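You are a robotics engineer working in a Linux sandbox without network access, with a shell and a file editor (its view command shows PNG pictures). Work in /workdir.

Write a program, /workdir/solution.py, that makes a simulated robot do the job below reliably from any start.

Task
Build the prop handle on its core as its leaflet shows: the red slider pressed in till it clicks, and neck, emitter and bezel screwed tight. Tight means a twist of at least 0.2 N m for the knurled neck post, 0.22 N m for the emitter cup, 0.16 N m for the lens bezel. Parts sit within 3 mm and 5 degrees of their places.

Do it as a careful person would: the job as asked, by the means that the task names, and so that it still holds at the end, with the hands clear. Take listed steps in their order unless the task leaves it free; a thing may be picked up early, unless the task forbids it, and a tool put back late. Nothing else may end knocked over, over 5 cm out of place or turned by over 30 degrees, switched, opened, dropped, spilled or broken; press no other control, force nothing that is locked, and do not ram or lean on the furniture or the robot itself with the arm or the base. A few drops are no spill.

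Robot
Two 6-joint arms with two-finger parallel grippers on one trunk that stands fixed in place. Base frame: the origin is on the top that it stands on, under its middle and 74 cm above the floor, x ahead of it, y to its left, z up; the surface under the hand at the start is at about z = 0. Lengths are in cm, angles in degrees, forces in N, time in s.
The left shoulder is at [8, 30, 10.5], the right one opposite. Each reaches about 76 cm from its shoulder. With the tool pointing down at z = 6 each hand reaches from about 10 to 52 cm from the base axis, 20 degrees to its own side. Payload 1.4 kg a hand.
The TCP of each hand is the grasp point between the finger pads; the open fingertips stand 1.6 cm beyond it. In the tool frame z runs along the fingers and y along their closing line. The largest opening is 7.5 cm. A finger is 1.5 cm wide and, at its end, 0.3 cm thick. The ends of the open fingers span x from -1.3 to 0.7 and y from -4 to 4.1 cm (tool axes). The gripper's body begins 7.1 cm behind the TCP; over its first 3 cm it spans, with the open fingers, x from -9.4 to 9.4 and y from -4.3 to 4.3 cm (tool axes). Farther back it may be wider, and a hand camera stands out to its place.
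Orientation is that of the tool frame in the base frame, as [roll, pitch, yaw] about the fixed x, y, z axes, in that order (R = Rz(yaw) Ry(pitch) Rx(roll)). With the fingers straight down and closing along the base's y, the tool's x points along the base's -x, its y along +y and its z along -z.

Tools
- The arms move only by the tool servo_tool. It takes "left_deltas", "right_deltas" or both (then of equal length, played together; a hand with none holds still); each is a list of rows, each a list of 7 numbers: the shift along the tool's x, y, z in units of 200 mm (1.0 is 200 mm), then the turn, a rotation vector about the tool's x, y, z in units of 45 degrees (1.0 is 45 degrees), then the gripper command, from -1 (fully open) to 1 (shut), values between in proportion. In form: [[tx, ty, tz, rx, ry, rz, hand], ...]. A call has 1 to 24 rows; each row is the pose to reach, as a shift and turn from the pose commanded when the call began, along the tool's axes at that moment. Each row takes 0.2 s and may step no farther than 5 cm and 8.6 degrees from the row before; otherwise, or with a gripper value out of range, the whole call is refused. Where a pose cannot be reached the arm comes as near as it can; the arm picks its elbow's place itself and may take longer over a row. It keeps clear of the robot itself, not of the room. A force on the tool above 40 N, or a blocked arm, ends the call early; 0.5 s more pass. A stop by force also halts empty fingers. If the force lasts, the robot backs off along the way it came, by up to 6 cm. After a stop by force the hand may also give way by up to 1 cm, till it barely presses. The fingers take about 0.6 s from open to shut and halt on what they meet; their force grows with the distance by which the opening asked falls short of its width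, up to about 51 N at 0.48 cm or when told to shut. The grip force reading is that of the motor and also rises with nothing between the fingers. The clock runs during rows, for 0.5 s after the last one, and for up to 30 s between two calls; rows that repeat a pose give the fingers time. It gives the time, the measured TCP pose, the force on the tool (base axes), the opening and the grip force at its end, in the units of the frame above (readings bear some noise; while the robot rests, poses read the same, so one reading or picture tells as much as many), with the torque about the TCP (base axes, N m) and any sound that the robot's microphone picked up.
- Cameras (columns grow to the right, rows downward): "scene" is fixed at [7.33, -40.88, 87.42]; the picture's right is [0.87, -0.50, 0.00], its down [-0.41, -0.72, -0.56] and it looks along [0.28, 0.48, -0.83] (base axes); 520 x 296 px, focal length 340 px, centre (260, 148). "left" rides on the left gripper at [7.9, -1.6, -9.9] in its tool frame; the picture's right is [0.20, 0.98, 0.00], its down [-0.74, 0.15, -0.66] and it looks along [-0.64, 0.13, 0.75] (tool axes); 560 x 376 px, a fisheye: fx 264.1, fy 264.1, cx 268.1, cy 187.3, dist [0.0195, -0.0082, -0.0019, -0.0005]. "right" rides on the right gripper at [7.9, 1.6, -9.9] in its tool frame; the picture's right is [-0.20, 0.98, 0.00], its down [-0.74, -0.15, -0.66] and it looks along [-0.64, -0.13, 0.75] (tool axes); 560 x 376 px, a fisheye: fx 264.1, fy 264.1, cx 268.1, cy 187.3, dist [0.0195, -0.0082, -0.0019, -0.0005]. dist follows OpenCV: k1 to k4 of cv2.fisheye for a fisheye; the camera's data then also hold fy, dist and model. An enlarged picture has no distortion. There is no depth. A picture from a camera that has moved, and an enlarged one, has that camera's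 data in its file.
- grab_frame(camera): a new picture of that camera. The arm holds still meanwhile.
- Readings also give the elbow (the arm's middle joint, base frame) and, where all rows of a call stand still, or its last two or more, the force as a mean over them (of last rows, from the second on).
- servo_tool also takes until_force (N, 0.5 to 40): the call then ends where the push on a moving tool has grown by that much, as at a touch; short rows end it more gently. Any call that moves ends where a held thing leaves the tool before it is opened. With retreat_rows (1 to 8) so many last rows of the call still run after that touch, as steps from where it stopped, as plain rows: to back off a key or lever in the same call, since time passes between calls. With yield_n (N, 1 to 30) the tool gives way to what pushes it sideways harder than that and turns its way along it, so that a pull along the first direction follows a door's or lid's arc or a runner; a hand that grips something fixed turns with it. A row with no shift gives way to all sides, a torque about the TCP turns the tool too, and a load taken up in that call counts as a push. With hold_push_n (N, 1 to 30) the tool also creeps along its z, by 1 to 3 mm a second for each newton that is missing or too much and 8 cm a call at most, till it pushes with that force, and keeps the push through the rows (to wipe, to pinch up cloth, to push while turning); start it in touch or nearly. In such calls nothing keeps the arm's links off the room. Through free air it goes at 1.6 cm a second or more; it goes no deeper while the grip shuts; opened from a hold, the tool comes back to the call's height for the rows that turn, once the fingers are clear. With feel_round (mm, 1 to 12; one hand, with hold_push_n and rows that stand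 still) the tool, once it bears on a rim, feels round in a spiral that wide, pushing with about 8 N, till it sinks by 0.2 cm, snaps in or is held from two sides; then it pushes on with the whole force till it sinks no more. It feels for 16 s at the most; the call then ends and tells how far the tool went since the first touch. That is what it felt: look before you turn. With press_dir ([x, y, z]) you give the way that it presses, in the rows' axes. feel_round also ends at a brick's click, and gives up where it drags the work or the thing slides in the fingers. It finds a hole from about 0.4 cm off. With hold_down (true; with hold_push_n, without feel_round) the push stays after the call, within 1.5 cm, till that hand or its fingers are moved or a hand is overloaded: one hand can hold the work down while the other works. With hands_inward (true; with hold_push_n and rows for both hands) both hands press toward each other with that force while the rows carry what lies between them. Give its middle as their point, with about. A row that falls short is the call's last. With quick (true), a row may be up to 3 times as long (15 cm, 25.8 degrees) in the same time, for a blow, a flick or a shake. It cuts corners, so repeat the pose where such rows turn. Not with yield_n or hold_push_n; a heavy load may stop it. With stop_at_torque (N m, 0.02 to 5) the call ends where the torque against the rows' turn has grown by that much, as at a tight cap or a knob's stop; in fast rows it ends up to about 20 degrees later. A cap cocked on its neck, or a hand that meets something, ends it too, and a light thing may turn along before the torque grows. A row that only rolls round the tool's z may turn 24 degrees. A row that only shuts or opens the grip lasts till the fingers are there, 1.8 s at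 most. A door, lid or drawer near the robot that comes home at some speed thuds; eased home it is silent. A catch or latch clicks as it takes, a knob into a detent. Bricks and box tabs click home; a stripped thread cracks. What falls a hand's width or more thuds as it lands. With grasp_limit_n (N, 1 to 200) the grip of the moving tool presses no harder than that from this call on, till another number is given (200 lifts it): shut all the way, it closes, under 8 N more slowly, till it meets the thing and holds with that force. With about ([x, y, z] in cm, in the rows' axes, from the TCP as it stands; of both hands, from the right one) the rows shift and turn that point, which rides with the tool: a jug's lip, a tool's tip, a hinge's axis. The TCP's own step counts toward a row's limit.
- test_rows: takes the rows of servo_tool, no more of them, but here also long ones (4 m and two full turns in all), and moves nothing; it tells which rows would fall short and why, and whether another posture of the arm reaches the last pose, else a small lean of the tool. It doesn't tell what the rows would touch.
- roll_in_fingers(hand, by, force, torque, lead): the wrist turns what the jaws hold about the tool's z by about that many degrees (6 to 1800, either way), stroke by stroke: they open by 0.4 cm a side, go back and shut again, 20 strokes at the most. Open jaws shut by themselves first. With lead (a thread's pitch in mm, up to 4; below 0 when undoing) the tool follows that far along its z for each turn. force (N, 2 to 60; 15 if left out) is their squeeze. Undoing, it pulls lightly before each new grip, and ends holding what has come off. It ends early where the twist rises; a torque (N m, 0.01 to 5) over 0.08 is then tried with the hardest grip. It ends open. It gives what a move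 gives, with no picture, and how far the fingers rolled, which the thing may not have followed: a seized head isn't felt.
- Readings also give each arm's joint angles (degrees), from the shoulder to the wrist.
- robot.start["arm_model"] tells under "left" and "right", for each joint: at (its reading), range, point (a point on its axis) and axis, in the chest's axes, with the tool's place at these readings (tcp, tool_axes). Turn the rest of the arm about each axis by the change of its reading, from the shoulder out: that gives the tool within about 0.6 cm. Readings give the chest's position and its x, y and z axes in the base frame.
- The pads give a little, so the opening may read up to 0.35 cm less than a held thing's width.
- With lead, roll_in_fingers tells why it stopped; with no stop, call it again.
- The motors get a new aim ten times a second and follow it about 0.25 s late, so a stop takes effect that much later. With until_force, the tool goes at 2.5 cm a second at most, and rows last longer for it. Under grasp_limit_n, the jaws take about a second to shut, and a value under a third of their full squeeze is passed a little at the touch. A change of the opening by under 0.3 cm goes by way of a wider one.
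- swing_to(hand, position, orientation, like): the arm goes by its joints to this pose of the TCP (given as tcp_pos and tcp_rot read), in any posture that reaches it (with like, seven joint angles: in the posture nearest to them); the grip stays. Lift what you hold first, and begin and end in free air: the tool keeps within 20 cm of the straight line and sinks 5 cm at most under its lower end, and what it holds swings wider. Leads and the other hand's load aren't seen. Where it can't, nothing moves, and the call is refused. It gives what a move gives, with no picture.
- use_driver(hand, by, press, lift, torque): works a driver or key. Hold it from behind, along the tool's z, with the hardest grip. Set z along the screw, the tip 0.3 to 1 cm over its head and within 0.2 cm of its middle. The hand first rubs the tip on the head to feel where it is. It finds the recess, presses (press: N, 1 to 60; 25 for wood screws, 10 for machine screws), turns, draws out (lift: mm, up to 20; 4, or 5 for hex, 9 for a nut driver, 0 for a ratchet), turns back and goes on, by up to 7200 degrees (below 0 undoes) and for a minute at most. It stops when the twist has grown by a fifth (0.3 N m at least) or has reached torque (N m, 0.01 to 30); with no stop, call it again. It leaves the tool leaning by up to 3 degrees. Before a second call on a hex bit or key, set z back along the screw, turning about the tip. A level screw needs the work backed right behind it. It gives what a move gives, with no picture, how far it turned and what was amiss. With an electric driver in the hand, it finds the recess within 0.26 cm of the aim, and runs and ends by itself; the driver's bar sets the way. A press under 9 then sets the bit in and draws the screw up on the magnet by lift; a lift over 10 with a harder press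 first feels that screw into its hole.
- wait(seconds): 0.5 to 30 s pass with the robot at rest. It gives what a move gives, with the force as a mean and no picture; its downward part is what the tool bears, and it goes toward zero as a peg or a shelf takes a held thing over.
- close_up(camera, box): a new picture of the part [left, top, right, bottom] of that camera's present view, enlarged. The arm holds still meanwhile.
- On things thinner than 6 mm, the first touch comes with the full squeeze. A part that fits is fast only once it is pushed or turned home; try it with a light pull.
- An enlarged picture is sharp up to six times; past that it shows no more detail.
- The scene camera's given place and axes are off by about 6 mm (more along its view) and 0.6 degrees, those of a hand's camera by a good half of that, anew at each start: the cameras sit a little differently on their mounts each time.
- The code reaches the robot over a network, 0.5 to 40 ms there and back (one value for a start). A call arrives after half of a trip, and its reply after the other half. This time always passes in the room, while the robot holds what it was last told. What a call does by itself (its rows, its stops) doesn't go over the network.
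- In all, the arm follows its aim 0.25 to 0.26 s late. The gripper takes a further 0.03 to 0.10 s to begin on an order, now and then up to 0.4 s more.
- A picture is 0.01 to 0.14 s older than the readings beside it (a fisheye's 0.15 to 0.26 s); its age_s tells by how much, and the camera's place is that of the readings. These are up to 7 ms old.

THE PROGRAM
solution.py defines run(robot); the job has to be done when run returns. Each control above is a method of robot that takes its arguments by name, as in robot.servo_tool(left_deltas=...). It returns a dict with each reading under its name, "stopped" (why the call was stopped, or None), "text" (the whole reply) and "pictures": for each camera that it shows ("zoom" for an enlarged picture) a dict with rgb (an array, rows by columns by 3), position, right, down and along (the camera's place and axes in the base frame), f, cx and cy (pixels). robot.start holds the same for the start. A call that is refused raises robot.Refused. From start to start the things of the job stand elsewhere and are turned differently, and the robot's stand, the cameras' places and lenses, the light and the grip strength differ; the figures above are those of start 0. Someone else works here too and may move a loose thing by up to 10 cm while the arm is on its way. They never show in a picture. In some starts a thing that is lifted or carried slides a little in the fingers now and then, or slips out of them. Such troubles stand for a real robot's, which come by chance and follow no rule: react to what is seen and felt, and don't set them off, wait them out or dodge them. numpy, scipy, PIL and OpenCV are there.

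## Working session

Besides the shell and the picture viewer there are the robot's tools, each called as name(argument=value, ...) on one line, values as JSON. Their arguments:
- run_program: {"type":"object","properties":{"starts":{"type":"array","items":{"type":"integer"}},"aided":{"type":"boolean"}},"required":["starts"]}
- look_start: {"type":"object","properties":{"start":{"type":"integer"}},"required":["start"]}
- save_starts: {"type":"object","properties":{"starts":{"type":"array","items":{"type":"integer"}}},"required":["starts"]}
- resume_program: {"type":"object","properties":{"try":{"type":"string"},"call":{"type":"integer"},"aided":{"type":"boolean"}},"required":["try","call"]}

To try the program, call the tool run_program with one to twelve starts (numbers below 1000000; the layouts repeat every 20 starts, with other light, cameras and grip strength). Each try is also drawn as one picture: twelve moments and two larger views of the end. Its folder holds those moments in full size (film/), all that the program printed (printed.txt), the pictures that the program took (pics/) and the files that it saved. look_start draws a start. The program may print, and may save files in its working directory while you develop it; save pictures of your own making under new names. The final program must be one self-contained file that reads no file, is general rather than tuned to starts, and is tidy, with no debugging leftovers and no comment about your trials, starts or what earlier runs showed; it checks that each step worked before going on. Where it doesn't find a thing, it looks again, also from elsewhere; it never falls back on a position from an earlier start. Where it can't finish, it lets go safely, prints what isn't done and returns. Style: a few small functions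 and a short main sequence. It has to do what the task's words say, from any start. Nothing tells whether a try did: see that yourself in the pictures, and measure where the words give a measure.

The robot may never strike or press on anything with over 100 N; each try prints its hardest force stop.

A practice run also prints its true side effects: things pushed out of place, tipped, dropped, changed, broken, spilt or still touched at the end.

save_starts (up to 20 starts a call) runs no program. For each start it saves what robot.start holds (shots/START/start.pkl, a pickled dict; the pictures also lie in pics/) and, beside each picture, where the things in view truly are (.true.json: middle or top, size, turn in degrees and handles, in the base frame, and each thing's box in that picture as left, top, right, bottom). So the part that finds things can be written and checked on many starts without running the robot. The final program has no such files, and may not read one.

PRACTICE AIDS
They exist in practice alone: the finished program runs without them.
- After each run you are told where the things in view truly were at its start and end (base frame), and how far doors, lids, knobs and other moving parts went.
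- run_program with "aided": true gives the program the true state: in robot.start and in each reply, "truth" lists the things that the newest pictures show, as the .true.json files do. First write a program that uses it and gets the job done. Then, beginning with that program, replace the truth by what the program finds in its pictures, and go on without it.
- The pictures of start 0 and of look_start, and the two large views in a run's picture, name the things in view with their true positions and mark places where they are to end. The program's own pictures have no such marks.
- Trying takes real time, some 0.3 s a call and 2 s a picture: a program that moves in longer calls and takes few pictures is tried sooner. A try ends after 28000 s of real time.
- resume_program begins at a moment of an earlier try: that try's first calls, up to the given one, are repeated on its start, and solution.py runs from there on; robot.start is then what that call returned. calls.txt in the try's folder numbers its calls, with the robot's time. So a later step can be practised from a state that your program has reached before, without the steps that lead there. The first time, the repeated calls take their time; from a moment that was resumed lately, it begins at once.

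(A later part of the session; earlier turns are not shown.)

run_program(starts=[1,3,7,12,13,15], aided=true)

```text
start 1: the program ran to its end; ended at 1542 s after 633 calls; force stops 0; side effects: none; picture: runs/043_start1/film.png
truly, at the start (base frame, cm): belt ring middle [34.3, 19.1, 2.3], turned -90.0 degrees; ribbed collar middle [42.1, 35.0, 2.5], turned -90.0 degrees; leather grip ring middle [26.5, 27.5, 2.8], turned -90.0 degrees; brass spacer middle [34.3, 42.5, 2.3], turned -90.0 degrees; leather grip ring middle [42.1, 20.0, 2.8], turned -90.0 degrees; brass spacer middle [26.5, 35.0, 2.3], turned -90.0 degrees; leather grip ring middle [34.3, 27.5, 2.8], turned -90.0 degrees; brass spacer middle [26.5, 20.0, 2.3], turned -90.0 degrees; leather grip ring middle [42.1, 27.5, 2.8], turned -90.0 degrees; switch housing middle [33.6, 35.0, 4.1], turned -90.0 degrees; copper ring middle [26.5, -17.6, 2.4], turned -90.0 degrees; small cooling fin middle [26.5, -2.0, 2.5], turned -90.0 degrees; medium cooling fin middle [42.1, -17.6, 2.5], turned -90.0 degrees; large cooling fin middle [34.3, -2.0, 2.5], turned -90.0 degrees; lamp module middle [47.7, -19.0, 2.4], turned 52.0 degrees; green lens middle [16.5, 9.0, 1.0], turned 102.0 degrees
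truly, at the end (base frame, cm): belt ring middle [33.5, 8.1, 3.8], turned -89.0 degrees; ribbed collar middle [33.5, 9.0, 4.6], turned -144.0 degrees; leather grip ring middle [33.5, 9.0, 5.9], turned -72.0 degrees; brass spacer middle [33.5, 9.0, 6.9], turned -145.0 degrees; leather grip ring middle [33.5, 9.0, 8.0], turned -104.0 degrees; brass spacer middle [33.5, 9.0, 9.0], turned -145.0 degrees; leather grip ring middle [33.5, 9.0, 10.0], turned -108.0 degrees; brass spacer middle [33.5, 9.0, 11.1], turned -108.0 degrees; leather grip ring middle [33.5, 9.0, 12.1], turned -109.0 degrees; switch housing middle [32.8, 8.9, 15.0], turned -81.0 degrees; copper ring middle [33.5, 9.0, 17.5], turned -83.0 degrees; small cooling fin middle [26.5, -2.0, 2.5], turned -90.0 degrees; medium cooling fin middle [42.1, -17.6, 2.5], turned -90.0 degrees; large cooling fin middle [34.2, -2.1, 2.5], turned -91.0 degrees; lamp module middle [47.7, -19.0, 2.4], turned 52.0 degrees; green lens middle [16.5, 9.0, 1.0], turned 102.0 degrees
Mishap: the belt ring does not sit on the stack as it should.
Mishap: test drop of the housing at [35.89 28.43 16.61].
Mishap: no grasp fits the housing as it lay.
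Mishap: no grasp fits the housing as it lay.
Mishap: the housing lies otherwise than it seemed.
Mishap: no grasp fits the housing as it lay.
Mishap: the housing lies otherwise than it seemed.
Mishap: no grasp fits the housing as it lay.
Mishap: the housing lies otherwise than it seemed.
Mishap: no grasp fits the housing as it lay.
Mishap: test drop of the neck at [35.94 -0.16 20.52].
Mishap: no grasp fits the neck as it lay.
Mishap: no grasp fits the neck as it lay.
Mishap: no grasp fits the neck as it lay.
Mishap: the neck lies otherwise than it seemed.
Mishap: no grasp fits the neck as it lay.
Mishap: no grasp fits the neck as it lay.
Mishap: the neck has slipped from the fingers.
Stopped: the neck could not be mounted. Not mounted: neck, small fin, medium fin, large fin, cup, lamp, lens, bezel.

start 3: the program ran to its end; ended at 1108 s after 443 calls; force stops 0; side effects: none; picture: runs/043_start3/film.png
truly, at the start (base frame, cm): belt ring middle [29.3, 14.1, 2.3], turned -90.0 degrees; ribbed collar middle [37.1, 30.0, 2.5], turned -90.0 degrees; leather grip ring middle [21.5, 22.5, 2.8], turned -90.0 degrees; brass spacer middle [29.3, 37.5, 2.3], turned -90.0 degrees; leather grip ring middle [37.1, 15.0, 2.8], turned -90.0 degrees; brass spacer middle [21.5, 30.0, 2.3], turned -90.0 degrees; leather grip ring middle [29.3, 22.5, 2.8], turned -90.0 degrees; brass spacer middle [21.5, 15.0, 2.3], turned -90.0 degrees; leather grip ring middle [37.1, 22.5, 2.8], turned -90.0 degrees; switch housing middle [28.6, 30.0, 4.1], turned -90.0 degrees; copper ring middle [21.5, -22.6, 2.4], turned -90.0 degrees; small cooling fin middle [21.5, -7.0, 2.5], turned -90.0 degrees; medium cooling fin middle [37.1, -22.6, 2.5], turned -90.0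 degrees; large cooling fin middle [29.3, -7.0, 2.5], turned -90.0 degrees; lamp module middle [14.0, -13.7, 1.2], turned 144.0 degrees; green lens middle [36.4, 5.7, 2.2], turned 71.0 degrees
truly, at the end (base frame, cm): belt ring middle [28.6, 3.2, 3.8], turned -86.0 degrees; ribbed collar middle [28.5, 4.0, 4.6], turned -97.0 degrees; leather grip ring middle [28.5, 4.1, 5.9], turned -48.0 degrees; brass spacer middle [28.5, 4.0, 6.9], turned -156.0 degrees; leather grip ring middle [28.4, 4.0, 8.0], turned -121.0 degrees; brass spacer middle [28.5, 4.0, 9.0], turned 167.0 degrees; leather grip ring middle [28.5, 4.0, 10.0], turned -121.0 degrees; brass spacer middle [28.5, 4.0, 11.1], turned -49.0 degrees; leather grip ring middle [28.5, 4.0, 12.1], turned -122.0 degrees; switch housing middle [27.8, 3.9, 15.0], turned -84.0 degrees; copper ring middle [21.5, -22.6, 2.4], turned -90.0 degrees; small cooling fin middle [21.5, -7.0, 2.5], turned -90.0 degrees; medium cooling fin middle [37.1, -22.6, 2.5], turned -90.0 degrees; large cooling fin middle [29.3, -7.0, 2.5], turned -90.0 degrees; lamp module middle [14.0, -13.7, 1.2], turned 144.0 degrees; green lens middle [36.4, 5.7, 2.2], turned 71.0 degrees
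Mishap: the left arm was stopped on its way: stopped in row 9 (left hand): the held thing left the tool; the commanded pose is now the measured one.
Mishap: test drop of the slider at [36.3  -6.99 11.53].
Mishap: no grasp fits the slider as it lay.
Mishap: no grasp fits the slider as it lay.
Mishap: the slider is not to be seen.
Mishap: the left arm finds no free way.
Mishap: the left arm finds no free way.
Mishap: the left arm finds no free way.
Mishap: the left arm finds no free way.
Mishap: the left arm finds no free way.
Mishap: the left arm finds no free way.
Mishap: the left arm finds no free way.
Mishap: the left arm finds no free way.
Mishap: the left arm finds no free way.
Mishap: the left arm finds no free way.
Stopped: the slider could not be mounted. Not mounted: slider, copper ring, neck, small fin, medium fin, large fin, cup, lamp, lens, bezel.

start 7: the program ran to its end; ended at 2154 s after 1120 calls; force stops 0; side effects: none; picture: runs/043_start7/film.png
truly, at the start (base frame, cm): belt ring middle [34.3, 14.1, 2.3], turned -90.0 degrees; ribbed collar middle [42.1, 30.0, 2.5], turned -90.0 degrees; leather grip ring middle [26.5, 22.5, 2.8], turned -90.0 degrees; brass spacer middle [34.3, 37.5, 2.3], turned -90.0 degrees; leather grip ring middle [42.1, 15.0, 2.8], turned -90.0 degrees; brass spacer middle [26.5, 30.0, 2.3], turned -90.0 degrees; leather grip ring middle [34.3, 22.5, 2.8], turned -90.0 degrees; brass spacer middle [26.5, 15.0, 2.3], turned -90.0 degrees; leather grip ring middle [42.1, 22.5, 2.8], turned -90.0 degrees; switch housing middle [33.6, 30.0, 4.1], turned -90.0 degrees; copper ring middle [26.5, -22.6, 2.4], turned -90.0 degrees; small cooling fin middle [26.5, -7.0, 2.5], turned -90.0 degrees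; medium cooling fin middle [42.1, -22.6, 2.5], turned -90.0 degrees; large cooling fin middle [34.3, -7.0, 2.5], turned -90.0 degrees; lamp module middle [23.5, 2.5, 2.4], turned -141.0 degrees; green lens middle [42.7, -32.9, 2.2], turned 36.0 degrees
truly, at the end (base frame, cm): belt ring middle [33.5, 3.2, 3.8], turned -90.0 degrees; ribbed collar middle [33.5, 4.0, 4.6], turned -154.0 degrees; leather grip ring middle [33.5, 4.0, 5.9], turned -161.0 degrees; brass spacer middle [33.5, 4.0, 6.9], turned -154.0 degrees; leather grip ring middle [33.5, 4.0, 8.0], turned -118.0 degrees; brass spacer middle [33.5, 4.0, 9.0], turned 170.0 degrees; leather grip ring middle [33.5, 4.0, 10.1], turned -118.0 degrees; brass spacer middle [33.5, 4.0, 11.1], turned -119.0 degrees; leather grip ring middle [33.5, 4.0, 12.2], turned -123.0 degrees; switch housing middle [32.7, 4.0, 15.1], turned -91.0 degrees; copper ring middle [33.5, 4.0, 17.5], turned -88.0 degrees; small cooling fin middle [33.4, 4.0, 20.2], turned -99.0 degrees; medium cooling fin middle [33.5, 4.0, 21.2], turned -38.0 degrees; large cooling fin middle [33.5, 4.0, 22.2], turned -99.0 degrees; lamp module middle [33.4, 4.0, 25.6], turned -163.0 degrees; green lens middle [33.4, 4.0, 27.2], turned 71.0 degrees
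Mishap: test drop of the belt ring at [36.55 13.43 15.83].
Mishap: the belt ring does not sit on the stack as it should.
test turn
Mishap: the housing does not sit on the stack as it should.
Mishap: test trouble after leading down.
Mishap: test drop of the copper ring at [ 29.43 -10.87  18.85].
Mishap: test trouble after leading down.
Mishap: test drop of the medium fin at [42.35 -9.05 20.11].
Mishap: the cup is not where it was.
Mishap: the cup is not where it was.
Mishap: test drop of the lamp at [23.98  2.17 13.62].
The handle is built.

start 12: the program ran to its end; ended at 1103 s after 465 calls; force stops 0; side effects: none; picture: runs/043_start12/film.png
truly, at the start (base frame, cm): belt ring middle [34.3, 19.1, 2.3], turned -90.0 degrees; ribbed collar middle [42.1, 35.0, 2.5], turned -90.0 degrees; leather grip ring middle [26.5, 27.5, 2.8], turned -90.0 degrees; brass spacer middle [34.3, 42.5, 2.3], turned -90.0 degrees; leather grip ring middle [42.1, 20.0, 2.8], turned -90.0 degrees; brass spacer middle [26.5, 35.0, 2.3], turned -90.0 degrees; leather grip ring middle [34.3, 27.5, 2.8], turned -90.0 degrees; brass spacer middle [26.5, 20.0, 2.3], turned -90.0 degrees; leather grip ring middle [42.1, 27.5, 2.8], turned -90.0 degrees; switch housing middle [33.6, 35.0, 4.1], turned -90.0 degrees; copper ring middle [26.5, -17.6, 2.4], turned -90.0 degrees; small cooling fin middle [26.5, -2.0, 2.5], turned -90.0 degrees; medium cooling fin middle [42.1, -17.6, 2.5], turned -90.0 degrees; large cooling fin middle [34.3, -2.0, 2.5], turned -90.0 degrees; lamp module middle [23.4, 13.4, 2.4], turned -87.0 degrees; green lens middle [21.4, -0.7, 2.2], turned 128.0 degrees
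truly, at the end (base frame, cm): belt ring middle [33.5, 8.1, 3.8], turned -88.0 degrees; ribbed collar middle [33.5, 9.0, 4.6], turned 164.0 degrees; leather grip ring middle [33.4, 9.0, 5.9], turned -80.0 degrees; brass spacer middle [33.5, 9.0, 6.9], turned -144.0 degrees; leather grip ring middle [33.5, 9.0, 8.0], turned -116.0 degrees; brass spacer middle [33.5, 9.0, 9.0], turned 180.0 degrees; leather grip ring middle [33.4, 9.0, 10.0], turned -115.0 degrees; brass spacer middle [33.4, 9.0, 11.1], turned -108.0 degrees; leather grip ring middle [33.4, 9.0, 12.1], turned -114.0 degrees; switch housing middle [25.3, 1.7, 2.8], turned -145.0 degrees; copper ring middle [26.5, -17.6, 2.4], turned -90.0 degrees; small cooling fin middle [26.5, -2.0, 2.5], turned -90.0 degrees; medium cooling fin middle [42.1, -17.6, 2.5], turned -90.0 degrees; large cooling fin middle [34.3, -2.0, 2.5], turned -90.0 degrees; lamp module middle [23.4, 13.4, 2.4], turned -87.0 degrees; green lens middle [21.4, -0.7, 2.2], turned 128.0 degrees
Mishap: test drop of the collar at [43.03 31.53 11.7 ].
Mishap: test drop of the housing at [36.53 24.59 20.92].
Mishap: no grasp fits the housing as it lay.
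Mishap: no grasp fits the housing as it lay.
Mishap: no grasp fits the housing as it lay.
Mishap: no grasp fits the housing as it lay.
Mishap: no grasp fits the housing as it lay.
Mishap: no grasp fits the housing as it lay.
Mishap: no grasp fits the housing as it lay.
Mishap: the housing lies otherwise than it seemed.
Mishap: no grasp fits the housing as it lay.
Mishap: no grasp fits the housing as it lay.
Mishap: no grasp fits the housing as it lay.
Mishap: no grasp fits the housing as it lay.
Mishap: no grasp fits the housing as it lay.
Stopped: the housing could not be mounted. Not mounted: housing, slider, copper ring, neck, small fin, medium fin, large fin, cup, lamp, lens, bezel.

start 13: the program ran to its end; ended at 1083 s after 547 calls; force stops 0; side effects: none; picture: runs/043_start13/film.png
truly, at the start (base frame, cm): belt ring middle [34.3, 24.1, 2.3], turned -90.0 degrees; ribbed collar middle [42.1, 40.0, 2.5], turned -90.0 degrees; leather grip ring middle [26.5, 32.5, 2.8], turned -90.0 degrees; brass spacer middle [34.3, 47.5, 2.3], turned -90.0 degrees; leather grip ring middle [42.1, 25.0, 2.8], turned -90.0 degrees; brass spacer middle [26.5, 40.0, 2.3], turned -90.0 degrees; leather grip ring middle [34.3, 32.5, 2.8], turned -90.0 degrees; brass spacer middle [26.5, 25.0, 2.3], turned -90.0 degrees; leather grip ring middle [42.1, 32.5, 2.8], turned -90.0 degrees; switch housing middle [33.6, 40.0, 4.1], turned -90.0 degrees; copper ring middle [26.5, -12.6, 2.4], turned -90.0 degrees; small cooling fin middle [26.5, 3.0, 2.5], turned -90.0 degrees; medium cooling fin middle [42.1, -12.6, 2.5], turned -90.0 degrees; large cooling fin middle [34.3, 3.0, 2.5], turned -90.0 degrees; lamp module middle [47.4, -7.1, 2.4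], turned 19.0 degrees; green lens middle [17.7, 9.6, 1.0], turned 84.0 degrees
truly, at the end (base frame, cm): belt ring middle [33.5, 13.2, 3.8], turned -88.0 degrees; ribbed collar middle [33.5, 14.1, 4.6], turned -138.0 degrees; leather grip ring middle [33.5, 14.0, 5.9], turned -173.0 degrees; brass spacer middle [33.5, 14.1, 6.9], turned -138.0 degrees; leather grip ring middle [33.5, 14.0, 8.0], turned -102.0 degrees; brass spacer middle [33.5, 14.0, 9.0], turned -174.0 degrees; leather grip ring middle [33.5, 14.1, 10.0], turned -138.0 degrees; brass spacer middle [33.5, 14.0, 11.1], turned -66.0 degrees; leather grip ring middle [33.5, 14.0, 12.1], turned -139.0 degrees; switch housing middle [32.8, 14.0, 15.0], turned -82.0 degrees; copper ring middle [26.5, -12.6, 2.4], turned -90.0 degrees; small cooling fin middle [26.5, 3.0, 2.5], turned -90.0 degrees; medium cooling fin middle [42.1, -12.6, 2.5], turned -90.0 degrees; large cooling fin middle [34.3, 3.0, 2.5], turned -90.0 degrees; lamp module middle [47.4, -7.1, 2.4], turned 19.0 degrees; green lens middle [17.7, 9.6, 1.0], turned 84.0 degrees
Mishap: test drop of the slider at [37.21  7.63 20.19].
Mishap: no grasp fits the slider as it lay.
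Mishap: no grasp fits the slider as it lay.
Mishap: no grasp fits the slider as it lay.
Mishap: no grasp fits the slider as it lay.
Mishap: no grasp fits the slider as it lay.
Mishap: no grasp fits the slider as it lay.
Mishap: no grasp fits the slider as it lay.
Mishap: no grasp fits the slider as it lay.
Mishap: no grasp fits the slider as it lay.
Mishap: no grasp fits the slider as it lay.
Mishap: no grasp fits the slider as it lay.
Mishap: no grasp fits the slider as it lay.
Mishap: no grasp fits the slider as it lay.
Stopped: the slider could not be mounted. Not mounted: slider, copper ring, neck, small fin, medium fin, large fin, cup, lamp, lens, bezel.

start 15: the program ran to its end; ended at 1877 s after 1079 calls; force stops 0; side effects: none; picture: runs/043_start15/film.png
truly, at the start (base frame, cm): belt ring middle [34.3, 14.1, 2.3], turned -90.0 degrees; ribbed collar middle [42.1, 30.0, 2.5], turned -90.0 degrees; leather grip ring middle [26.5, 22.5, 2.8], turned -90.0 degrees; brass spacer middle [34.3, 37.5, 2.3], turned -90.0 degrees; leather grip ring middle [42.1, 15.0, 2.8], turned -90.0 degrees; brass spacer middle [26.5, 30.0, 2.3], turned -90.0 degrees; leather grip ring middle [34.3, 22.5, 2.8], turned -90.0 degrees; brass spacer middle [26.5, 15.0, 2.3], turned -90.0 degrees; leather grip ring middle [42.1, 22.5, 2.8], turned -90.0 degrees; switch housing middle [33.6, 30.0, 4.1], turned -90.0 degrees; copper ring middle [26.5, -22.6, 2.4], turned -90.0 degrees; small cooling fin middle [26.5, -7.0, 2.5], turned -90.0 degrees; medium cooling fin middle [42.1, -22.6, 2.5], turned -90.0 degrees; large cooling fin middle [34.3, -7.0, 2.5], turned -90.0 degrees; lamp module middle [21.7, -16.4, 2.4], turned 149.0 degrees;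 green lens middle [32.2, -28.0, 2.2], turned 146.0 degrees
truly, at the end (base frame, cm): belt ring middle [33.6, 3.1, 3.8], turned -88.0 degrees; ribbed collar middle [33.5, 4.0, 4.6], turned -116.0 degrees; leather grip ring middle [33.5, 4.0, 5.9], turned -80.0 degrees; brass spacer middle [33.5, 4.1, 6.9], turned -153.0 degrees; leather grip ring middle [33.5, 4.0, 8.0], turned -116.0 degrees; brass spacer middle [33.5, 4.0, 9.0], turned -151.0 degrees; leather grip ring middle [33.5, 4.0, 10.1], turned -116.0 degrees; brass spacer middle [33.5, 4.0, 11.1], turned -118.0 degrees; leather grip ring middle [33.5, 4.0, 12.2], turned -120.0 degrees; switch housing middle [32.8, 4.0, 15.1], turned -89.0 degrees; copper ring middle [33.5, 4.0, 17.5], turned -89.0 degrees; small cooling fin middle [33.5, 4.0, 20.2], turned -102.0 degrees; medium cooling fin middle [33.5, 4.0, 21.2], turned -67.0 degrees; large cooling fin middle [33.5, 4.0, 22.2], turned 27.0 degrees; green lens middle [33.5, 4.0, 27.2], turned 170.0 degrees; switch slider middle [31.1, 4.0, 17.0], turned -90.0 degrees
Mishap: test drop of the brass spacer at [39.28 25.04 16.23].
Mishap: test drop of the housing at [36.92 20.26 20.16].
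Mishap: test drop of the slider at [39.35 -4.81 14.09].
Mishap: test drop of the large fin at [35.41 -7.05 10.16].
Mishap: test trouble after leading down.
Mishap: test trouble after leading down.
Mishap: test trouble after leading down.
Mishap: test trouble after leading down.
The handle is built.
```

```bash
cd /workdir; for s in 1 3; do echo == $s; awk '/test drop/{p=1} p' runs/043_start$s/trace.txt | grep "SAY\|RECOG\|NOPLAN\|CHOOSE\|PICK\|SETDOWN\|MOUNT\|grasp_limit\|SEAT" | cut -c1-210 | head -120; done
```

```text
== 1
[298] SAY Mishap: test drop of the housing at [35.89 28.43 16.61].
[304] RECOGNISE housing [40.15 34.22  1.3 ] (array([38.46, 33.05,  2.77]), 87) cpu 18.6
[304] NOPLAN housing [36.71 31.89  2.66] 0.1
[304] PICK housing left [38.46 33.05  2.77] tilt 87 heading 33 slant 17 lean 95
[307] RECOGNISE housing [38.46 33.05  2.77] (array([38.26, 32.99,  2.96]), 87) cpu 19.4
[312] servo_tool l 1 {'grasp_limit_n': 200} t 660.1 p [38.36, 33.95, 3.37] F [-0.3, -1.0, 1.2] M [0.04, 0.01, 0.0] gap 4.79 51.0 |  
[314] NOPLAN housing [13.57  2.42  1.75] 0.1
[314] NOPLAN housing [13.34  8.36  1.75] 0.1
[314] NOPLAN housing [13.65 -0.56  1.75] 0.1
[314] NOPLAN housing [13.47  5.39  1.75] 0.1
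[314] NOPLAN housing [16.24  2.33  1.75] 0.1
[314] NOPLAN housing [13.72 -3.55  1.75] 0.1
[314] NOPLAN housing [16.11  5.28  1.75] 0.1
[314] NOPLAN housing [16.34 -0.64  1.75] 0.1
[314] NOPLAN housing [26.11  5.52  2.95] 0.1
[314] NOPLAN housing [16.44 -3.61  1.75] 0.1
[314] NOPLAN housing [25.9   8.49  2.95] 0.1
[314] NOPLAN housing [39.16  5.56  2.95] 0.1
[314] NOPLAN housing [28.86  5.48  2.95] 0.1
[314] NOPLAN housing [26.55 -3.41  2.95] 0.1
[314] NOPLAN housing [25.65 11.44  2.95] 0.1
[314] NOPLAN housing [26.67 -6.4   2.95] 0.1
[314] NOPLAN housing [30.77 -3.65  2.95] 0.1
[314] NOPLAN housing [29.46 -6.41  2.95] 0.1
[314] NOPLAN housing [29.57 -4.3   2.95] 0.2
[314] NOPLAN housing [40.18 43.1   2.95] 0.2
[314] NOPLAN housing [42.88 36.97  2.95] 0.1
[314] CHOOSE housing right heading 14 lean 60 cpu 0.1
[322] SETDOWN [15.48 -2.54  6.62] cpu 8.8
[322] SAY Mishap: no grasp fits the housing as it lay.
[326] RECOGNISE housing [13.05 -4.86  0.1 ] (array([13.93, -3.33,  1.73]), 90) cpu 22.5
[326] NOPLAN housing [11.89 -3.83  1.74] 0.2
[326] PICK housing right [13.93 -3.33  1.73] tilt 90 heading 14 slant 19 lean 80
[332] RECOGNISE housing [13.93 -3.33  1.73] (array([13.74, -3.23,  1.84]), 90) cpu 22.0
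[336] servo_tool r 1 {'grasp_limit_n': 200} t 769.2 p [14.04, -1.51, 2.9] F [0.6, 0.1, 0.7] M [0.02, -0.01, 0.0] gap 4.77 50.6 |  
[338] NOPLAN housing [15.9  -2.03  1.75] 0.1
[338] NOPLAN housing [15.85 -5.04  1.75] 0.1
[338] NOPLAN housing [18.73 -2.07  1.75] 0.1
[338] NOPLAN housing [18.66 -5.08  1.75] 0.2
[338] NOPLAN housing [18.57 -8.09  1.75] 0.1
[338] NOPLAN housing [15.95  0.99  1.75] 0.1
[338] CHOOSE housing right heading 106 lean 60 cpu 0.1
[343] SETDOWN [25.49 -7.38  7.88] cpu 2.1
[343] SAY Mishap: no grasp fits the housing as it lay.
[346] RECOGNISE housing [27.05 -8.77  1.3 ] (array([26.41, -9.16,  2.77]), 90) cpu 24.3
[346] CHOOSE housing right heading 106 lean 55 cpu 0.1
[346] PICK housing right [26.41 -9.16  2.77] tilt 90 heading 106 slant 36 lean 55
[349] RECOGNISE housing [26.41 -9.16  2.77] (array([26.21, -9.28,  3.08]), 89) cpu 20.8
[349] SAY Mishap: the housing lies otherwise than it seemed.
[349] NOPLAN housing [ 26.8  -11.3    3.04] 0.1
[349] SAY Mishap: no grasp fits the housing as it lay.
[352] RECOGNISE housing [26.53 -8.28  1.3 ] (array([26.25, -9.22,  3.06]), 90) cpu 21.0
[352] CHOOSE housing right heading 106 lean 55 cpu 0.1
[352] PICK housing right [26.25 -9.22  3.06] tilt 90 heading 106 slant 37 lean 55
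[356] RECOGNISE housing [26.25 -9.22  3.06] (array([26.22, -9.26,  3.06]), 89) cpu 22.0
[356] SAY Mishap: the housing lies otherwise than it seemed.
[356] NOPLAN housing [ 26.81 -11.28   3.03] 0.1
[356] SAY Mishap: no grasp fits the housing as it lay.
[359] RECOGNISE housing [27.03 -8.73  1.3 ] (array([26.42, -9.17,  2.72]), 89) cpu 19.2
[359] CHOOSE housing right heading 107 lean 55 cpu 0.1
[359] PICK housing right [26.42 -9.17  2.72] tilt 89 heading 107 slant 36 lean 55
[363] RECOGNISE housing [26.42 -9.17  2.72] (array([26.3 , -9.34,  2.85]), 91) cpu 18.3
[363] SAY Mishap: the housing lies otherwise than it seemed.
[363] NOPLAN housing [ 26.92 -11.35   2.89] 0.1
[363] PICK housing left [26.3  -9.34  2.85] tilt 91 heading -72 slant 23 lean 85
[370] RECOGNISE housing [26.3  -9.34  2.85] (array([26.48, -9.26,  3.04]), 90) cpu 19.2
[374] servo_tool l 1 {'grasp_limit_n': 200} t 998.1 p [25.23, -6.37, 4.84] F [0.6, -1.2, 2.4] M [-0.09, 0.02, 0.0] gap 4.78 50.1 |  
[376] NOPLAN housing [19.   -4.99  1.75] 0.1
[376] NOPLAN housing [43.52 14.91  2.95] 0.1
[376] NOPLAN housing [43.32 24.77  2.95] 0.1
[376] NOPLAN housing [15.85 -5.04  1.75] 0.1
[376] NOPLAN housing [31.47  1.4   2.95] 0.1
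[376] NOPLAN housing [40.02 40.92  2.95] 0.1
[376] NOPLAN housing [40.34 24.72  2.95] 0.1
[376] NOPLAN housing [40.1  31.37  2.95] 0.1
[376] NOPLAN housing [33.82 47.29  2.95] 0.1
[376] NOPLAN housing [42.93 47.13  2.95] 0.1
[376] NOPLAN housing [46.31 24.83  2.95] 0.1
[376] NOPLAN housing [19.05 -1.97  1.75] 0.1
[376] NOPLAN housing [37.01 40.96  2.95] 0.1
[376] NOPLAN housing [39.9  47.18  2.95] 0.1
[376] NOPLAN housing [19.1   1.06  1.75] 0.1
[376] NOPLAN housing [40.49 18.08  2.95] 0.1
[376] NOPLAN housing [15.83 -8.05  1.75] 0.1
[376] CHOOSE housing right heading 106 lean 60 cpu 0.1
[382] SETDOWN [16.47 -7.31  7.21] cpu 3.2
[382] SAY Mishap: no grasp fits the housing as it lay.
[391] RECOGNISE housing [17.82 -7.47  0.1 ] (array([17.33, -9.22,  1.83]), 90) cpu 18.5
[391] CHOOSE housing right heading 104 lean 60 cpu 0.1
[392] PICK housing right [17.33 -9.22  1.83] tilt 90 heading 104 slant 33 lean 60
[396] RECOGNISE housing [17.33 -9.22  1.83] (array([17.29, -9.36,  1.64]), 90) cpu 17.6
[403] servo_tool r 1 {'grasp_limit_n': 200} t 1085.2 p [13.81, -8.0, 2.38] F [0.3, 1.7, 2.1] M [0.04, -0.01, -0.03] gap 4.76 50.8 |  
[434] SEAT housing 10.1 ([32.8, 8.9, 15.0], -81.0, 0)
[434] MOUNT slider 1134.0 cpu 499 wall 1587
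[434] CHOOSE slider right heading 90 lean 40 cpu 0.0
[434] PICK slider right [42.88 -1.74  3.  ] tilt 0 heading 90 slant 40 lean 40
[441] servo_tool r 1 {'grasp_limit_n': 200} t 1157.8 p [41.62, -2.97, 5.57] F [-2.0, 0.5, 0.3] M [-0.01, -0.03, 0.01] gap 0.6 51.0 |  
[457] SEAT slider 10.1 ([31.1, 8.6, 16.9], -81.0, 0)
[457] MOUNT copper ring 1181.6 cpu 503 wall 1641
[457] CHOOSE copper ring right heading 18 lean 40 cpu 0.2
[459] PICK copper ring right [ 27.28 -17.34   2.35] tilt 0 heading 18 slant 40 lean 40
[467] servo_tool r 1 {'grasp_limit_n': 200} t 1205.6 p [25.65, -17.31, 3.72] F [0.3, -0.4, -0.5] M [0.0, -0.01, -0.02] gap 3.25 51.4 |  
[485] SEAT copper ring 7.5 ([33.5, 9.0, 17.5], -83.0, 0)
[485] MOUNT neck 1232.7 cpu 507 wall 1684
[485] CHOOSE neck right heading 18 lean 40 cpu 0.2
[485] PICK neck right [35.08 -9.54  4.9 ] tilt 0 heading 18 slant 40 lean 40
[493] servo_tool r 1 {'grasp_limit_n': 200} t 1245.9 p [33.39, -9.49, 5.13] F [-1.0, -1.8, 0.4] M [-0.01, 0.02, -0.01] gap 2.58 51.0 |  
[498] SAY Mishap: test drop of the neck at [35.94 -0.16 20.52].
[504] RECOGNISE neck [40.31  4.36  1.3 ] (array([40.58,  5.37,  2.  ]), 102) cpu 5.0
[504] NOPLAN neck [38.85  3.12  2.6 ] 0.1
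[504] PICK neck right [40.58  5.37  2.  ] tilt 102 heading 52 slant 8 lean 110
[507] RECOGNISE neck [40.58  5.37  2.  ] (array([40.26,  5.13,  2.33]), 104) cpu 5.6
[511] servo_tool r 1 {'grasp_limit_n': 200} t 1285.1 p [38.11, 4.47, 4.19] F [0.5, 0.2, 0.0] M [-0.01, -0.01, -0.02] gap 2.61 50.6 |  
[513] NOPLAN neck [13.78 -2.54  1.34] 0.1
[513] NOPLAN neck [13.75 -5.58  1.34] 0.1
[513] NOPLAN neck [13.84  0.5   1.34] 0.1
[513] NOPLAN neck [13.9   3.53  1.34] 0.1
[513] CHOOSE neck right heading 102 lean 60 cpu 0.1
[519] SETDOWN [13.67 -7.21  6.52] cpu 3.4
[519] SAY Mishap: no grasp fits the neck as it lay.
== 3
[376] SAY Mishap: test drop of the slider at [36.3  -6.99 11.53].
[382] RECOGNISE slider [39.77 -4.14  1.3 ] (array([37.22, -5.69,  3.  ]), 0) cpu 6.4
[382] NOPLAN slider [37.22 -5.69  1.2 ] 0.3
[382] PICK slider right [37.22 -5.69  3.  ] tilt 0 heading 88 slant 25 lean 25
[385] RECOGNISE slider [37.22 -5.69  3.  ] (array([36.55, -4.79,  3.  ]), 0) cpu 6.0
[389] servo_tool r 1 {'grasp_limit_n': 200} t 711.5 p [36.29, -4.26, 5.77] F [-0.6, 0.5, 0.5] M [0.01, 0.0, 0.03] gap 0.57 56.8 |  
[391] CHOOSE slider right heading 90 lean 40 cpu 0.1
[396] SETDOWN [ 40.98 -29.99   9.05] cpu 1.1
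[396] SAY Mishap: no grasp fits the slider as it lay.
[399] RECOGNISE slider [ 37.05 -30.05   1.3 ] (array([ 37.08, -29.82,   1.93]), 89) cpu 5.4
[399] NOPLAN slider [ 38.87 -30.03   1.9 ] 0.0
[399] PICK slider right [ 37.08 -29.82   1.93] tilt 89 heading -7 slant 4 lean 85
[402] RECOGNISE slider [ 37.08 -29.82   1.93] (array([ 37.03, -29.87,   1.94]), 89) cpu 6.0
[406] servo_tool r 1 {'grasp_limit_n': 200} t 746.1 p [35.51, -29.87, 2.99] F [-0.4, -0.5, 3.3] M [0.0, 0.0, 0.03] gap 0.62 56.6 |  
[408] NOPLAN slider [ 39.7  -45.79   0.7 ] 0.0
[408] NOPLAN slider [ 39.85 -33.15   1.9 ] 0.0
[408] NOPLAN slider [ 42.72 -45.73   0.7 ] 0.0
[408] NOPLAN slider [ 45.85 -30.     1.9 ] 0.0
[408] NOPLAN slider [20.67  7.75  1.9 ] 0.0
[408] NOPLAN slider [ 42.85 -26.87   1.9 ] 0.0
[408] NOPLAN slider [ 36.85 -33.17   1.9 ] 0.0
[408] NOPLAN slider [ 45.85 -33.12   1.9 ] 0.0
[408] NOPLAN slider [ 45.78 -42.55   0.7 ] 0.0
[408] NOPLAN slider [ 42.77 -42.6    0.7 ] 0.0
[408] NOPLAN slider [ 42.85 -33.13   1.9 ] 0.0
[408] NOPLAN slider [ 42.85 -30.     1.9 ] 0.0
[408] NOPLAN slider [ 45.81 -20.58   1.9 ] 0.0
[408] NOPLAN slider [45.65 -8.09  1.9 ] 0.0
[408] NOPLAN slider [ 45.7 -11.2   1.9] 0.0
[408] NOPLAN slider [ 39.75 -42.65   0.7 ] 0.0
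[408] NOPLAN slider [ 48.76 -45.63   0.7 ] 0.0
[408] NOPLAN slider [ 48.79 -42.51   0.7 ] 0.0
[408] NOPLAN slider [ 33.85 -26.81   1.9 ] 0.0
[408] NOPLAN slider [ 36.85 -26.83   1.9 ] 0.0
[408] NOPLAN slider [ 39.85 -30.     1.9 ] 0.0
[408] NOPLAN slider [ 51.85 -33.1    1.9 ] 0.0
[408] CHOOSE slider left heading -114 lean 60 cpu 0.0
[415] SETDOWN [22.55  7.78  7.05] cpu 19.2
[415] SAY Mishap: no grasp fits the slider as it lay.
[417] SAY Mishap: the slider is not to be seen.
[423] RECOGNISE slider [23.7  9.3  1.3] (array([23.24,  9.31,  1.94]), 91) cpu 4.8
[423] CHOOSE slider left heading -114 lean 60 cpu 0.0
[425] PICK slider left [23.24  9.31  1.94] tilt 91 heading -114 slant 31 lean 60
[426] SAY Mishap: the left arm finds no free way.
[426] CHOOSE slider left heading -114 lean 60 cpu 0.0
[426] PICK slider left [23.24  9.31  1.94] tilt 91 heading -114 slant 31 lean 60
[427] SAY Mishap: the left arm finds no free way.
[427] CHOOSE slider left heading -114 lean 60 cpu 0.0
[427] PICK slider left [23.24  9.31  1.94] tilt 91 heading -114 slant 31 lean 60
[428] SAY Mishap: the left arm finds no free way.
[428] CHOOSE slider left heading -114 lean 60 cpu 0.0
[428] PICK slider left [23.24  9.31  1.94] tilt 91 heading -114 slant 31 lean 60
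[429] SAY Mishap: the left arm finds no free way.
[429] CHOOSE slider left heading -114 lean 60 cpu 0.0
[429] PICK slider left [23.24  9.31  1.94] tilt 91 heading -114 slant 31 lean 60
[430] SAY Mishap: the left arm finds no free way.
[430] CHOOSE slider left heading -114 lean 60 cpu 0.0
[431] PICK slider left [23.24  9.31  1.94] tilt 91 heading -114 slant 31 lean 60
[432] SAY Mishap: the left arm finds no free way.
[432] CHOOSE slider left heading -114 lean 60 cpu 0.0
[433] PICK slider left [23.24  9.31  1.94] tilt 91 heading -114 slant 31 lean 60
[434] SAY Mishap: the left arm finds no free way.
[434] CHOOSE slider left heading -114 lean 60 cpu 0.0
[435] PICK slider left [23.24  9.31  1.94] tilt 91 heading -114 slant 31 lean 60
[436] SAY Mishap: the left arm finds no free way.
[436] CHOOSE slider left heading -114 lean 60 cpu 0.0
[437] PICK slider left [23.24  9.31  1.94] tilt 91 heading -114 slant 31 lean 60
[438] SAY Mishap: the left arm finds no free way.
[438] CHOOSE slider left heading -114 lean 60 cpu 0.0
[439] PICK slider left [23.24  9.31  1.94] tilt 91 heading -114 slant 31 lean 60
[440] SAY Mishap: the left arm finds no free way.
[440] SAY Stopped: the slider could not be mounted. Not mounted: slider, copper ring, neck, small fin, medium fin, large fin, cup, lamp, lens, bezel.
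```

```bash
cd /workdir; for s in 12 13; do echo == $s; awk '/test drop of the (hous|slid)/{p=1} p' runs/043_start$s/trace.txt | grep "SAY\|RECOG\|NOPLAN\|CHOOSE\|PICK\|SETDOWN\|MOUNT\|grasp_limit\|SEAT" | cut -c1-210 | head -70; done
```

```text
== 12
[381] SAY Mishap: test drop of the housing at [36.53 24.59 20.92].
[387] RECOGNISE housing [33.77 25.39  1.3 ] (array([33.14, 26.31,  2.93]), 90) cpu 20.1
[387] NOPLAN housing [34.3  24.56  2.94] 0.1
[387] PICK housing left [33.14 26.31  2.93] tilt 90 heading -56 slant 13 lean 95
[390] RECOGNISE housing [33.14 26.31  2.93] (array([33.14, 26.27,  2.95]), 90) cpu 19.4
[394] servo_tool l 1 {'grasp_limit_n': 200} t 681.8 p [31.43, 26.66, 4.1] F [-0.8, 0.6, 0.7] M [0.01, -0.03, 0.0] gap 4.78 55.7 |  
[396] NOPLAN housing [28.41  1.31  2.95] 0.2
[396] NOPLAN housing [31.47  1.4   2.95] 0.2
[396] NOPLAN housing [15.85 -5.04  1.75] 0.2
[396] NOPLAN housing [19.   -4.99  1.75] 0.1
[396] NOPLAN housing [40.34 24.72  2.95] 0.1
[396] NOPLAN housing [43.32 24.77  2.95] 0.1
[396] NOPLAN housing [42.99 44.01  2.95] 0.1
[396] NOPLAN housing [43.03 40.88  2.95] 0.1
[396] NOPLAN housing [15.89 -2.03  1.75] 0.1
[396] NOPLAN housing [39.9  47.18  2.95] 0.1
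[396] NOPLAN housing [40.49 18.08  2.95] 0.1
[396] NOPLAN housing [15.82 -8.05  1.75] 0.1
[396] NOPLAN housing [40.09 34.57  2.95] 0.1
[396] NOPLAN housing [40.02 40.92  2.95] 0.1
[396] NOPLAN housing [46.5  15.02  2.95] 0.1
[396] NOPLAN housing [43.52 14.91  2.95] 0.1
[396] NOPLAN housing [28.46  4.39  2.95] 0.1
[396] NOPLAN housing [18.95 -8.01  1.75] 0.1
[396] NOPLAN housing [ 15.79 -11.06   1.75] 0.1
[396] NOPLAN housing [40.1  31.37  2.95] 0.1
[396] NOPLAN housing [42.93 47.13  2.95] 0.1
[396] NOPLAN housing [49.37 21.6   2.95] 0.1
[396] NOPLAN housing [49.19 28.12  2.95] 0.1
[396] NOPLAN housing [46.   43.97  2.95] 0.1
[396] NOPLAN housing [19.05 -1.97  1.75] 0.1
[396] NOPLAN housing [49.08 37.68  2.95] 0.1
[396] NOPLAN housing [49.09 34.53  2.95] 0.1
[396] NOPLAN housing [45.95 47.08  2.95] 0.1
[396] NOPLAN housing [19.1   1.06  1.75] 0.1
[396] NOPLAN housing [40.56  1.84  2.95] 0.1
[402] SETDOWN [24.97  3.97  7.84] cpu 7.0
[402] SAY Mishap: no grasp fits the housing as it lay.
[405] RECOGNISE housing [25.87  0.94  1.3 ] (array([26.41,  2.69,  3.  ]), 90) cpu 23.5
[405] NOPLAN housing [27.6   0.95  3.01] 0.1
[405] SAY Mishap: no grasp fits the housing as it lay.
[408] RECOGNISE housing [26.58  0.74  1.3 ] (array([26.42,  2.67,  3.01]), 90) cpu 22.1
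[408] NOPLAN housing [27.61  0.94  3.02] 0.2
[408] SAY Mishap: no grasp fits the housing as it lay.
[411] RECOGNISE housing [29.29  0.72  1.3 ] None cpu 23.7
[417] RECOGNISE housing [26.97  2.96  1.3 ] (array([26.19,  2.83,  3.02]), 88) cpu 20.3
[417] NOPLAN housing [27.39  1.11  2.95] 0.1
[417] SAY Mishap: no grasp fits the housing as it lay.
[433] RECOGNISE housing [26.38  0.77  1.3 ] (array([26.39,  2.75,  2.94]), 90) cpu 21.9
[433] NOPLAN housing [27.58  1.02  2.94] 0.1
[433] SAY Mishap: no grasp fits the housing as it lay.
[436] RECOGNISE housing [24.68  0.68  1.3 ] (array([26.43,  2.7 ,  2.91]), 90) cpu 19.5
[436] NOPLAN housing [27.62  0.97  2.92] 0.1
[436] SAY Mishap: no grasp fits the housing as it lay.
[439] RECOGNISE housing [24.98  0.28  1.3 ] (array([26.41,  2.78,  3.  ]), 90) cpu 18.4
[439] NOPLAN housing [27.6   1.05  3.01] 0.1
[439] SAY Mishap: no grasp fits the housing as it lay.
[442] RECOGNISE housing [24.61  0.56  1.3 ] (array([24.06,  5.38,  5.23]), 139) cpu 18.5
[442] NOPLAN housing [24.93  4.31  6.82] 0.0
[442] PICK housing left [24.06  5.38  5.23] tilt 139 heading -45 slant 30 lean 110
[446] RECOGNISE housing [24.06  5.38  5.23] (array([26.41,  2.77,  3.01]), 90) cpu 17.8
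[446] SAY Mishap: the housing lies otherwise than it seemed.
[446] NOPLAN housing [27.6   1.04  3.02] 0.1
[446] SAY Mishap: no grasp fits the housing as it lay.
[450] RECOGNISE housing [26.97  1.01  1.3 ] (array([26.42,  2.78,  3.01]), 90) cpu 18.6
[450] NOPLAN housing [27.61  1.05  3.02] 0.1
[450] SAY Mishap: no grasp fits the housing as it lay.
[454] RECOGNISE housing [26.88  0.53  1.3 ] (array([26.44,  2.74,  3.03]), 90) cpu 18.3
[454] NOPLAN housing [27.62  1.01  3.04] 0.1
[454] SAY Mishap: no grasp fits the housing as it lay.
== 13
[391] SAY Mishap: test drop of the slider at [37.21  7.63 20.19].
[405] RECOGNISE slider [38.7  1.8  1.3] (array([37.55,  2.65,  1.93]), 90) cpu 4.7
[405] NOPLAN slider [37.41  4.44  1.93] 0.0
[405] SAY Mishap: no grasp fits the slider as it lay.
[424] RECOGNISE slider [38.48  2.34  1.3 ] (array([37.48,  2.71,  1.93]), 89) cpu 6.3
[424] NOPLAN slider [37.39  4.51  1.9 ] 0.0
[424] SAY Mishap: no grasp fits the slider as it lay.
[438] RECOGNISE slider [38.14  2.81  1.3 ] (array([37.47,  2.58,  1.92]), 89) cpu 5.8
[438] NOPLAN slider [37.37  4.38  1.91] 0.0
[438] SAY Mishap: no grasp fits the slider as it lay.
[447] RECOGNISE slider [38.7   1.05  1.3 ] (array([37.42,  2.71,  2.02]), 91) cpu 8.1
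[447] NOPLAN slider [37.28  4.51  2.05] 0.0
[447] SAY Mishap: no grasp fits the slider as it lay.
[454] RECOGNISE slider [38.7  0.6  1.3] (array([37.43,  2.8 ,  2.05]), 91) cpu 5.6
[454] NOPLAN slider [37.3   4.59  2.07] 0.0
[454] SAY Mishap: no grasp fits the slider as it lay.
[460] RECOGNISE slider [38.4  0.9  1.3] (array([37.42,  2.55,  1.88]), 91) cpu 6.6
[460] NOPLAN slider [37.3   4.35  1.91] 0.0
[460] SAY Mishap: no grasp fits the slider as it lay.
[463] RECOGNISE slider [38.7   1.05  1.3 ] (array([37.46,  2.75,  1.91]), 91) cpu 7.3
[463] NOPLAN slider [37.33  4.54  1.93] 0.0
[463] SAY Mishap: no grasp fits the slider as it lay.
[489] RECOGNISE slider [38.09  3.17  1.3 ] None cpu 5.5
[494] RECOGNISE slider [38.3   2.77  1.3 ] (array([37.52,  2.59,  1.94]), 89) cpu 5.8
[494] NOPLAN slider [37.42  4.39  1.91] 0.0
[494] SAY Mishap: no grasp fits the slider as it lay.
[506] RECOGNISE slider [38.7  1.2  1.3] (array([37.39,  2.76,  2.04]), 91) cpu 5.7
[506] NOPLAN slider [37.25  4.56  2.06] 0.0
[506] SAY Mishap: no grasp fits the slider as it lay.
[515] RECOGNISE slider [38.7  1.5  1.3] (array([37.28,  2.82,  2.03]), 91) cpu 5.3
[515] NOPLAN slider [37.13  4.61  2.06] 0.0
[515] SAY Mishap: no grasp fits the slider as it lay.
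[532] RECOGNISE slider [38.4   1.35  1.3 ] (array([37.43,  2.59,  1.93]), 91) cpu 5.5
[532] NOPLAN slider [37.3   4.39  1.95] 0.0
[532] SAY Mishap: no grasp fits the slider as it lay.
[541] RECOGNISE slider [38.4  1.5  1.3] (array([37.42,  2.65,  1.93]), 91) cpu 5.7
[541] NOPLAN slider [37.28  4.45  1.96] 0.0
[541] SAY Mishap: no grasp fits the slider as it lay.
[544] RECOGNISE slider [39.    0.75  1.3 ] (array([37.42,  2.67,  1.96]), 90) cpu 5.7
[544] NOPLAN slider [37.29  4.46  1.97] 0.0
[544] SAY Mishap: no grasp fits the slider as it lay.
[544] SAY Stopped: the slider could not be mounted. Not mounted: slider, copper ring, neck, small fin, medium fin, large fin, cup, lamp, lens, bezel.
```

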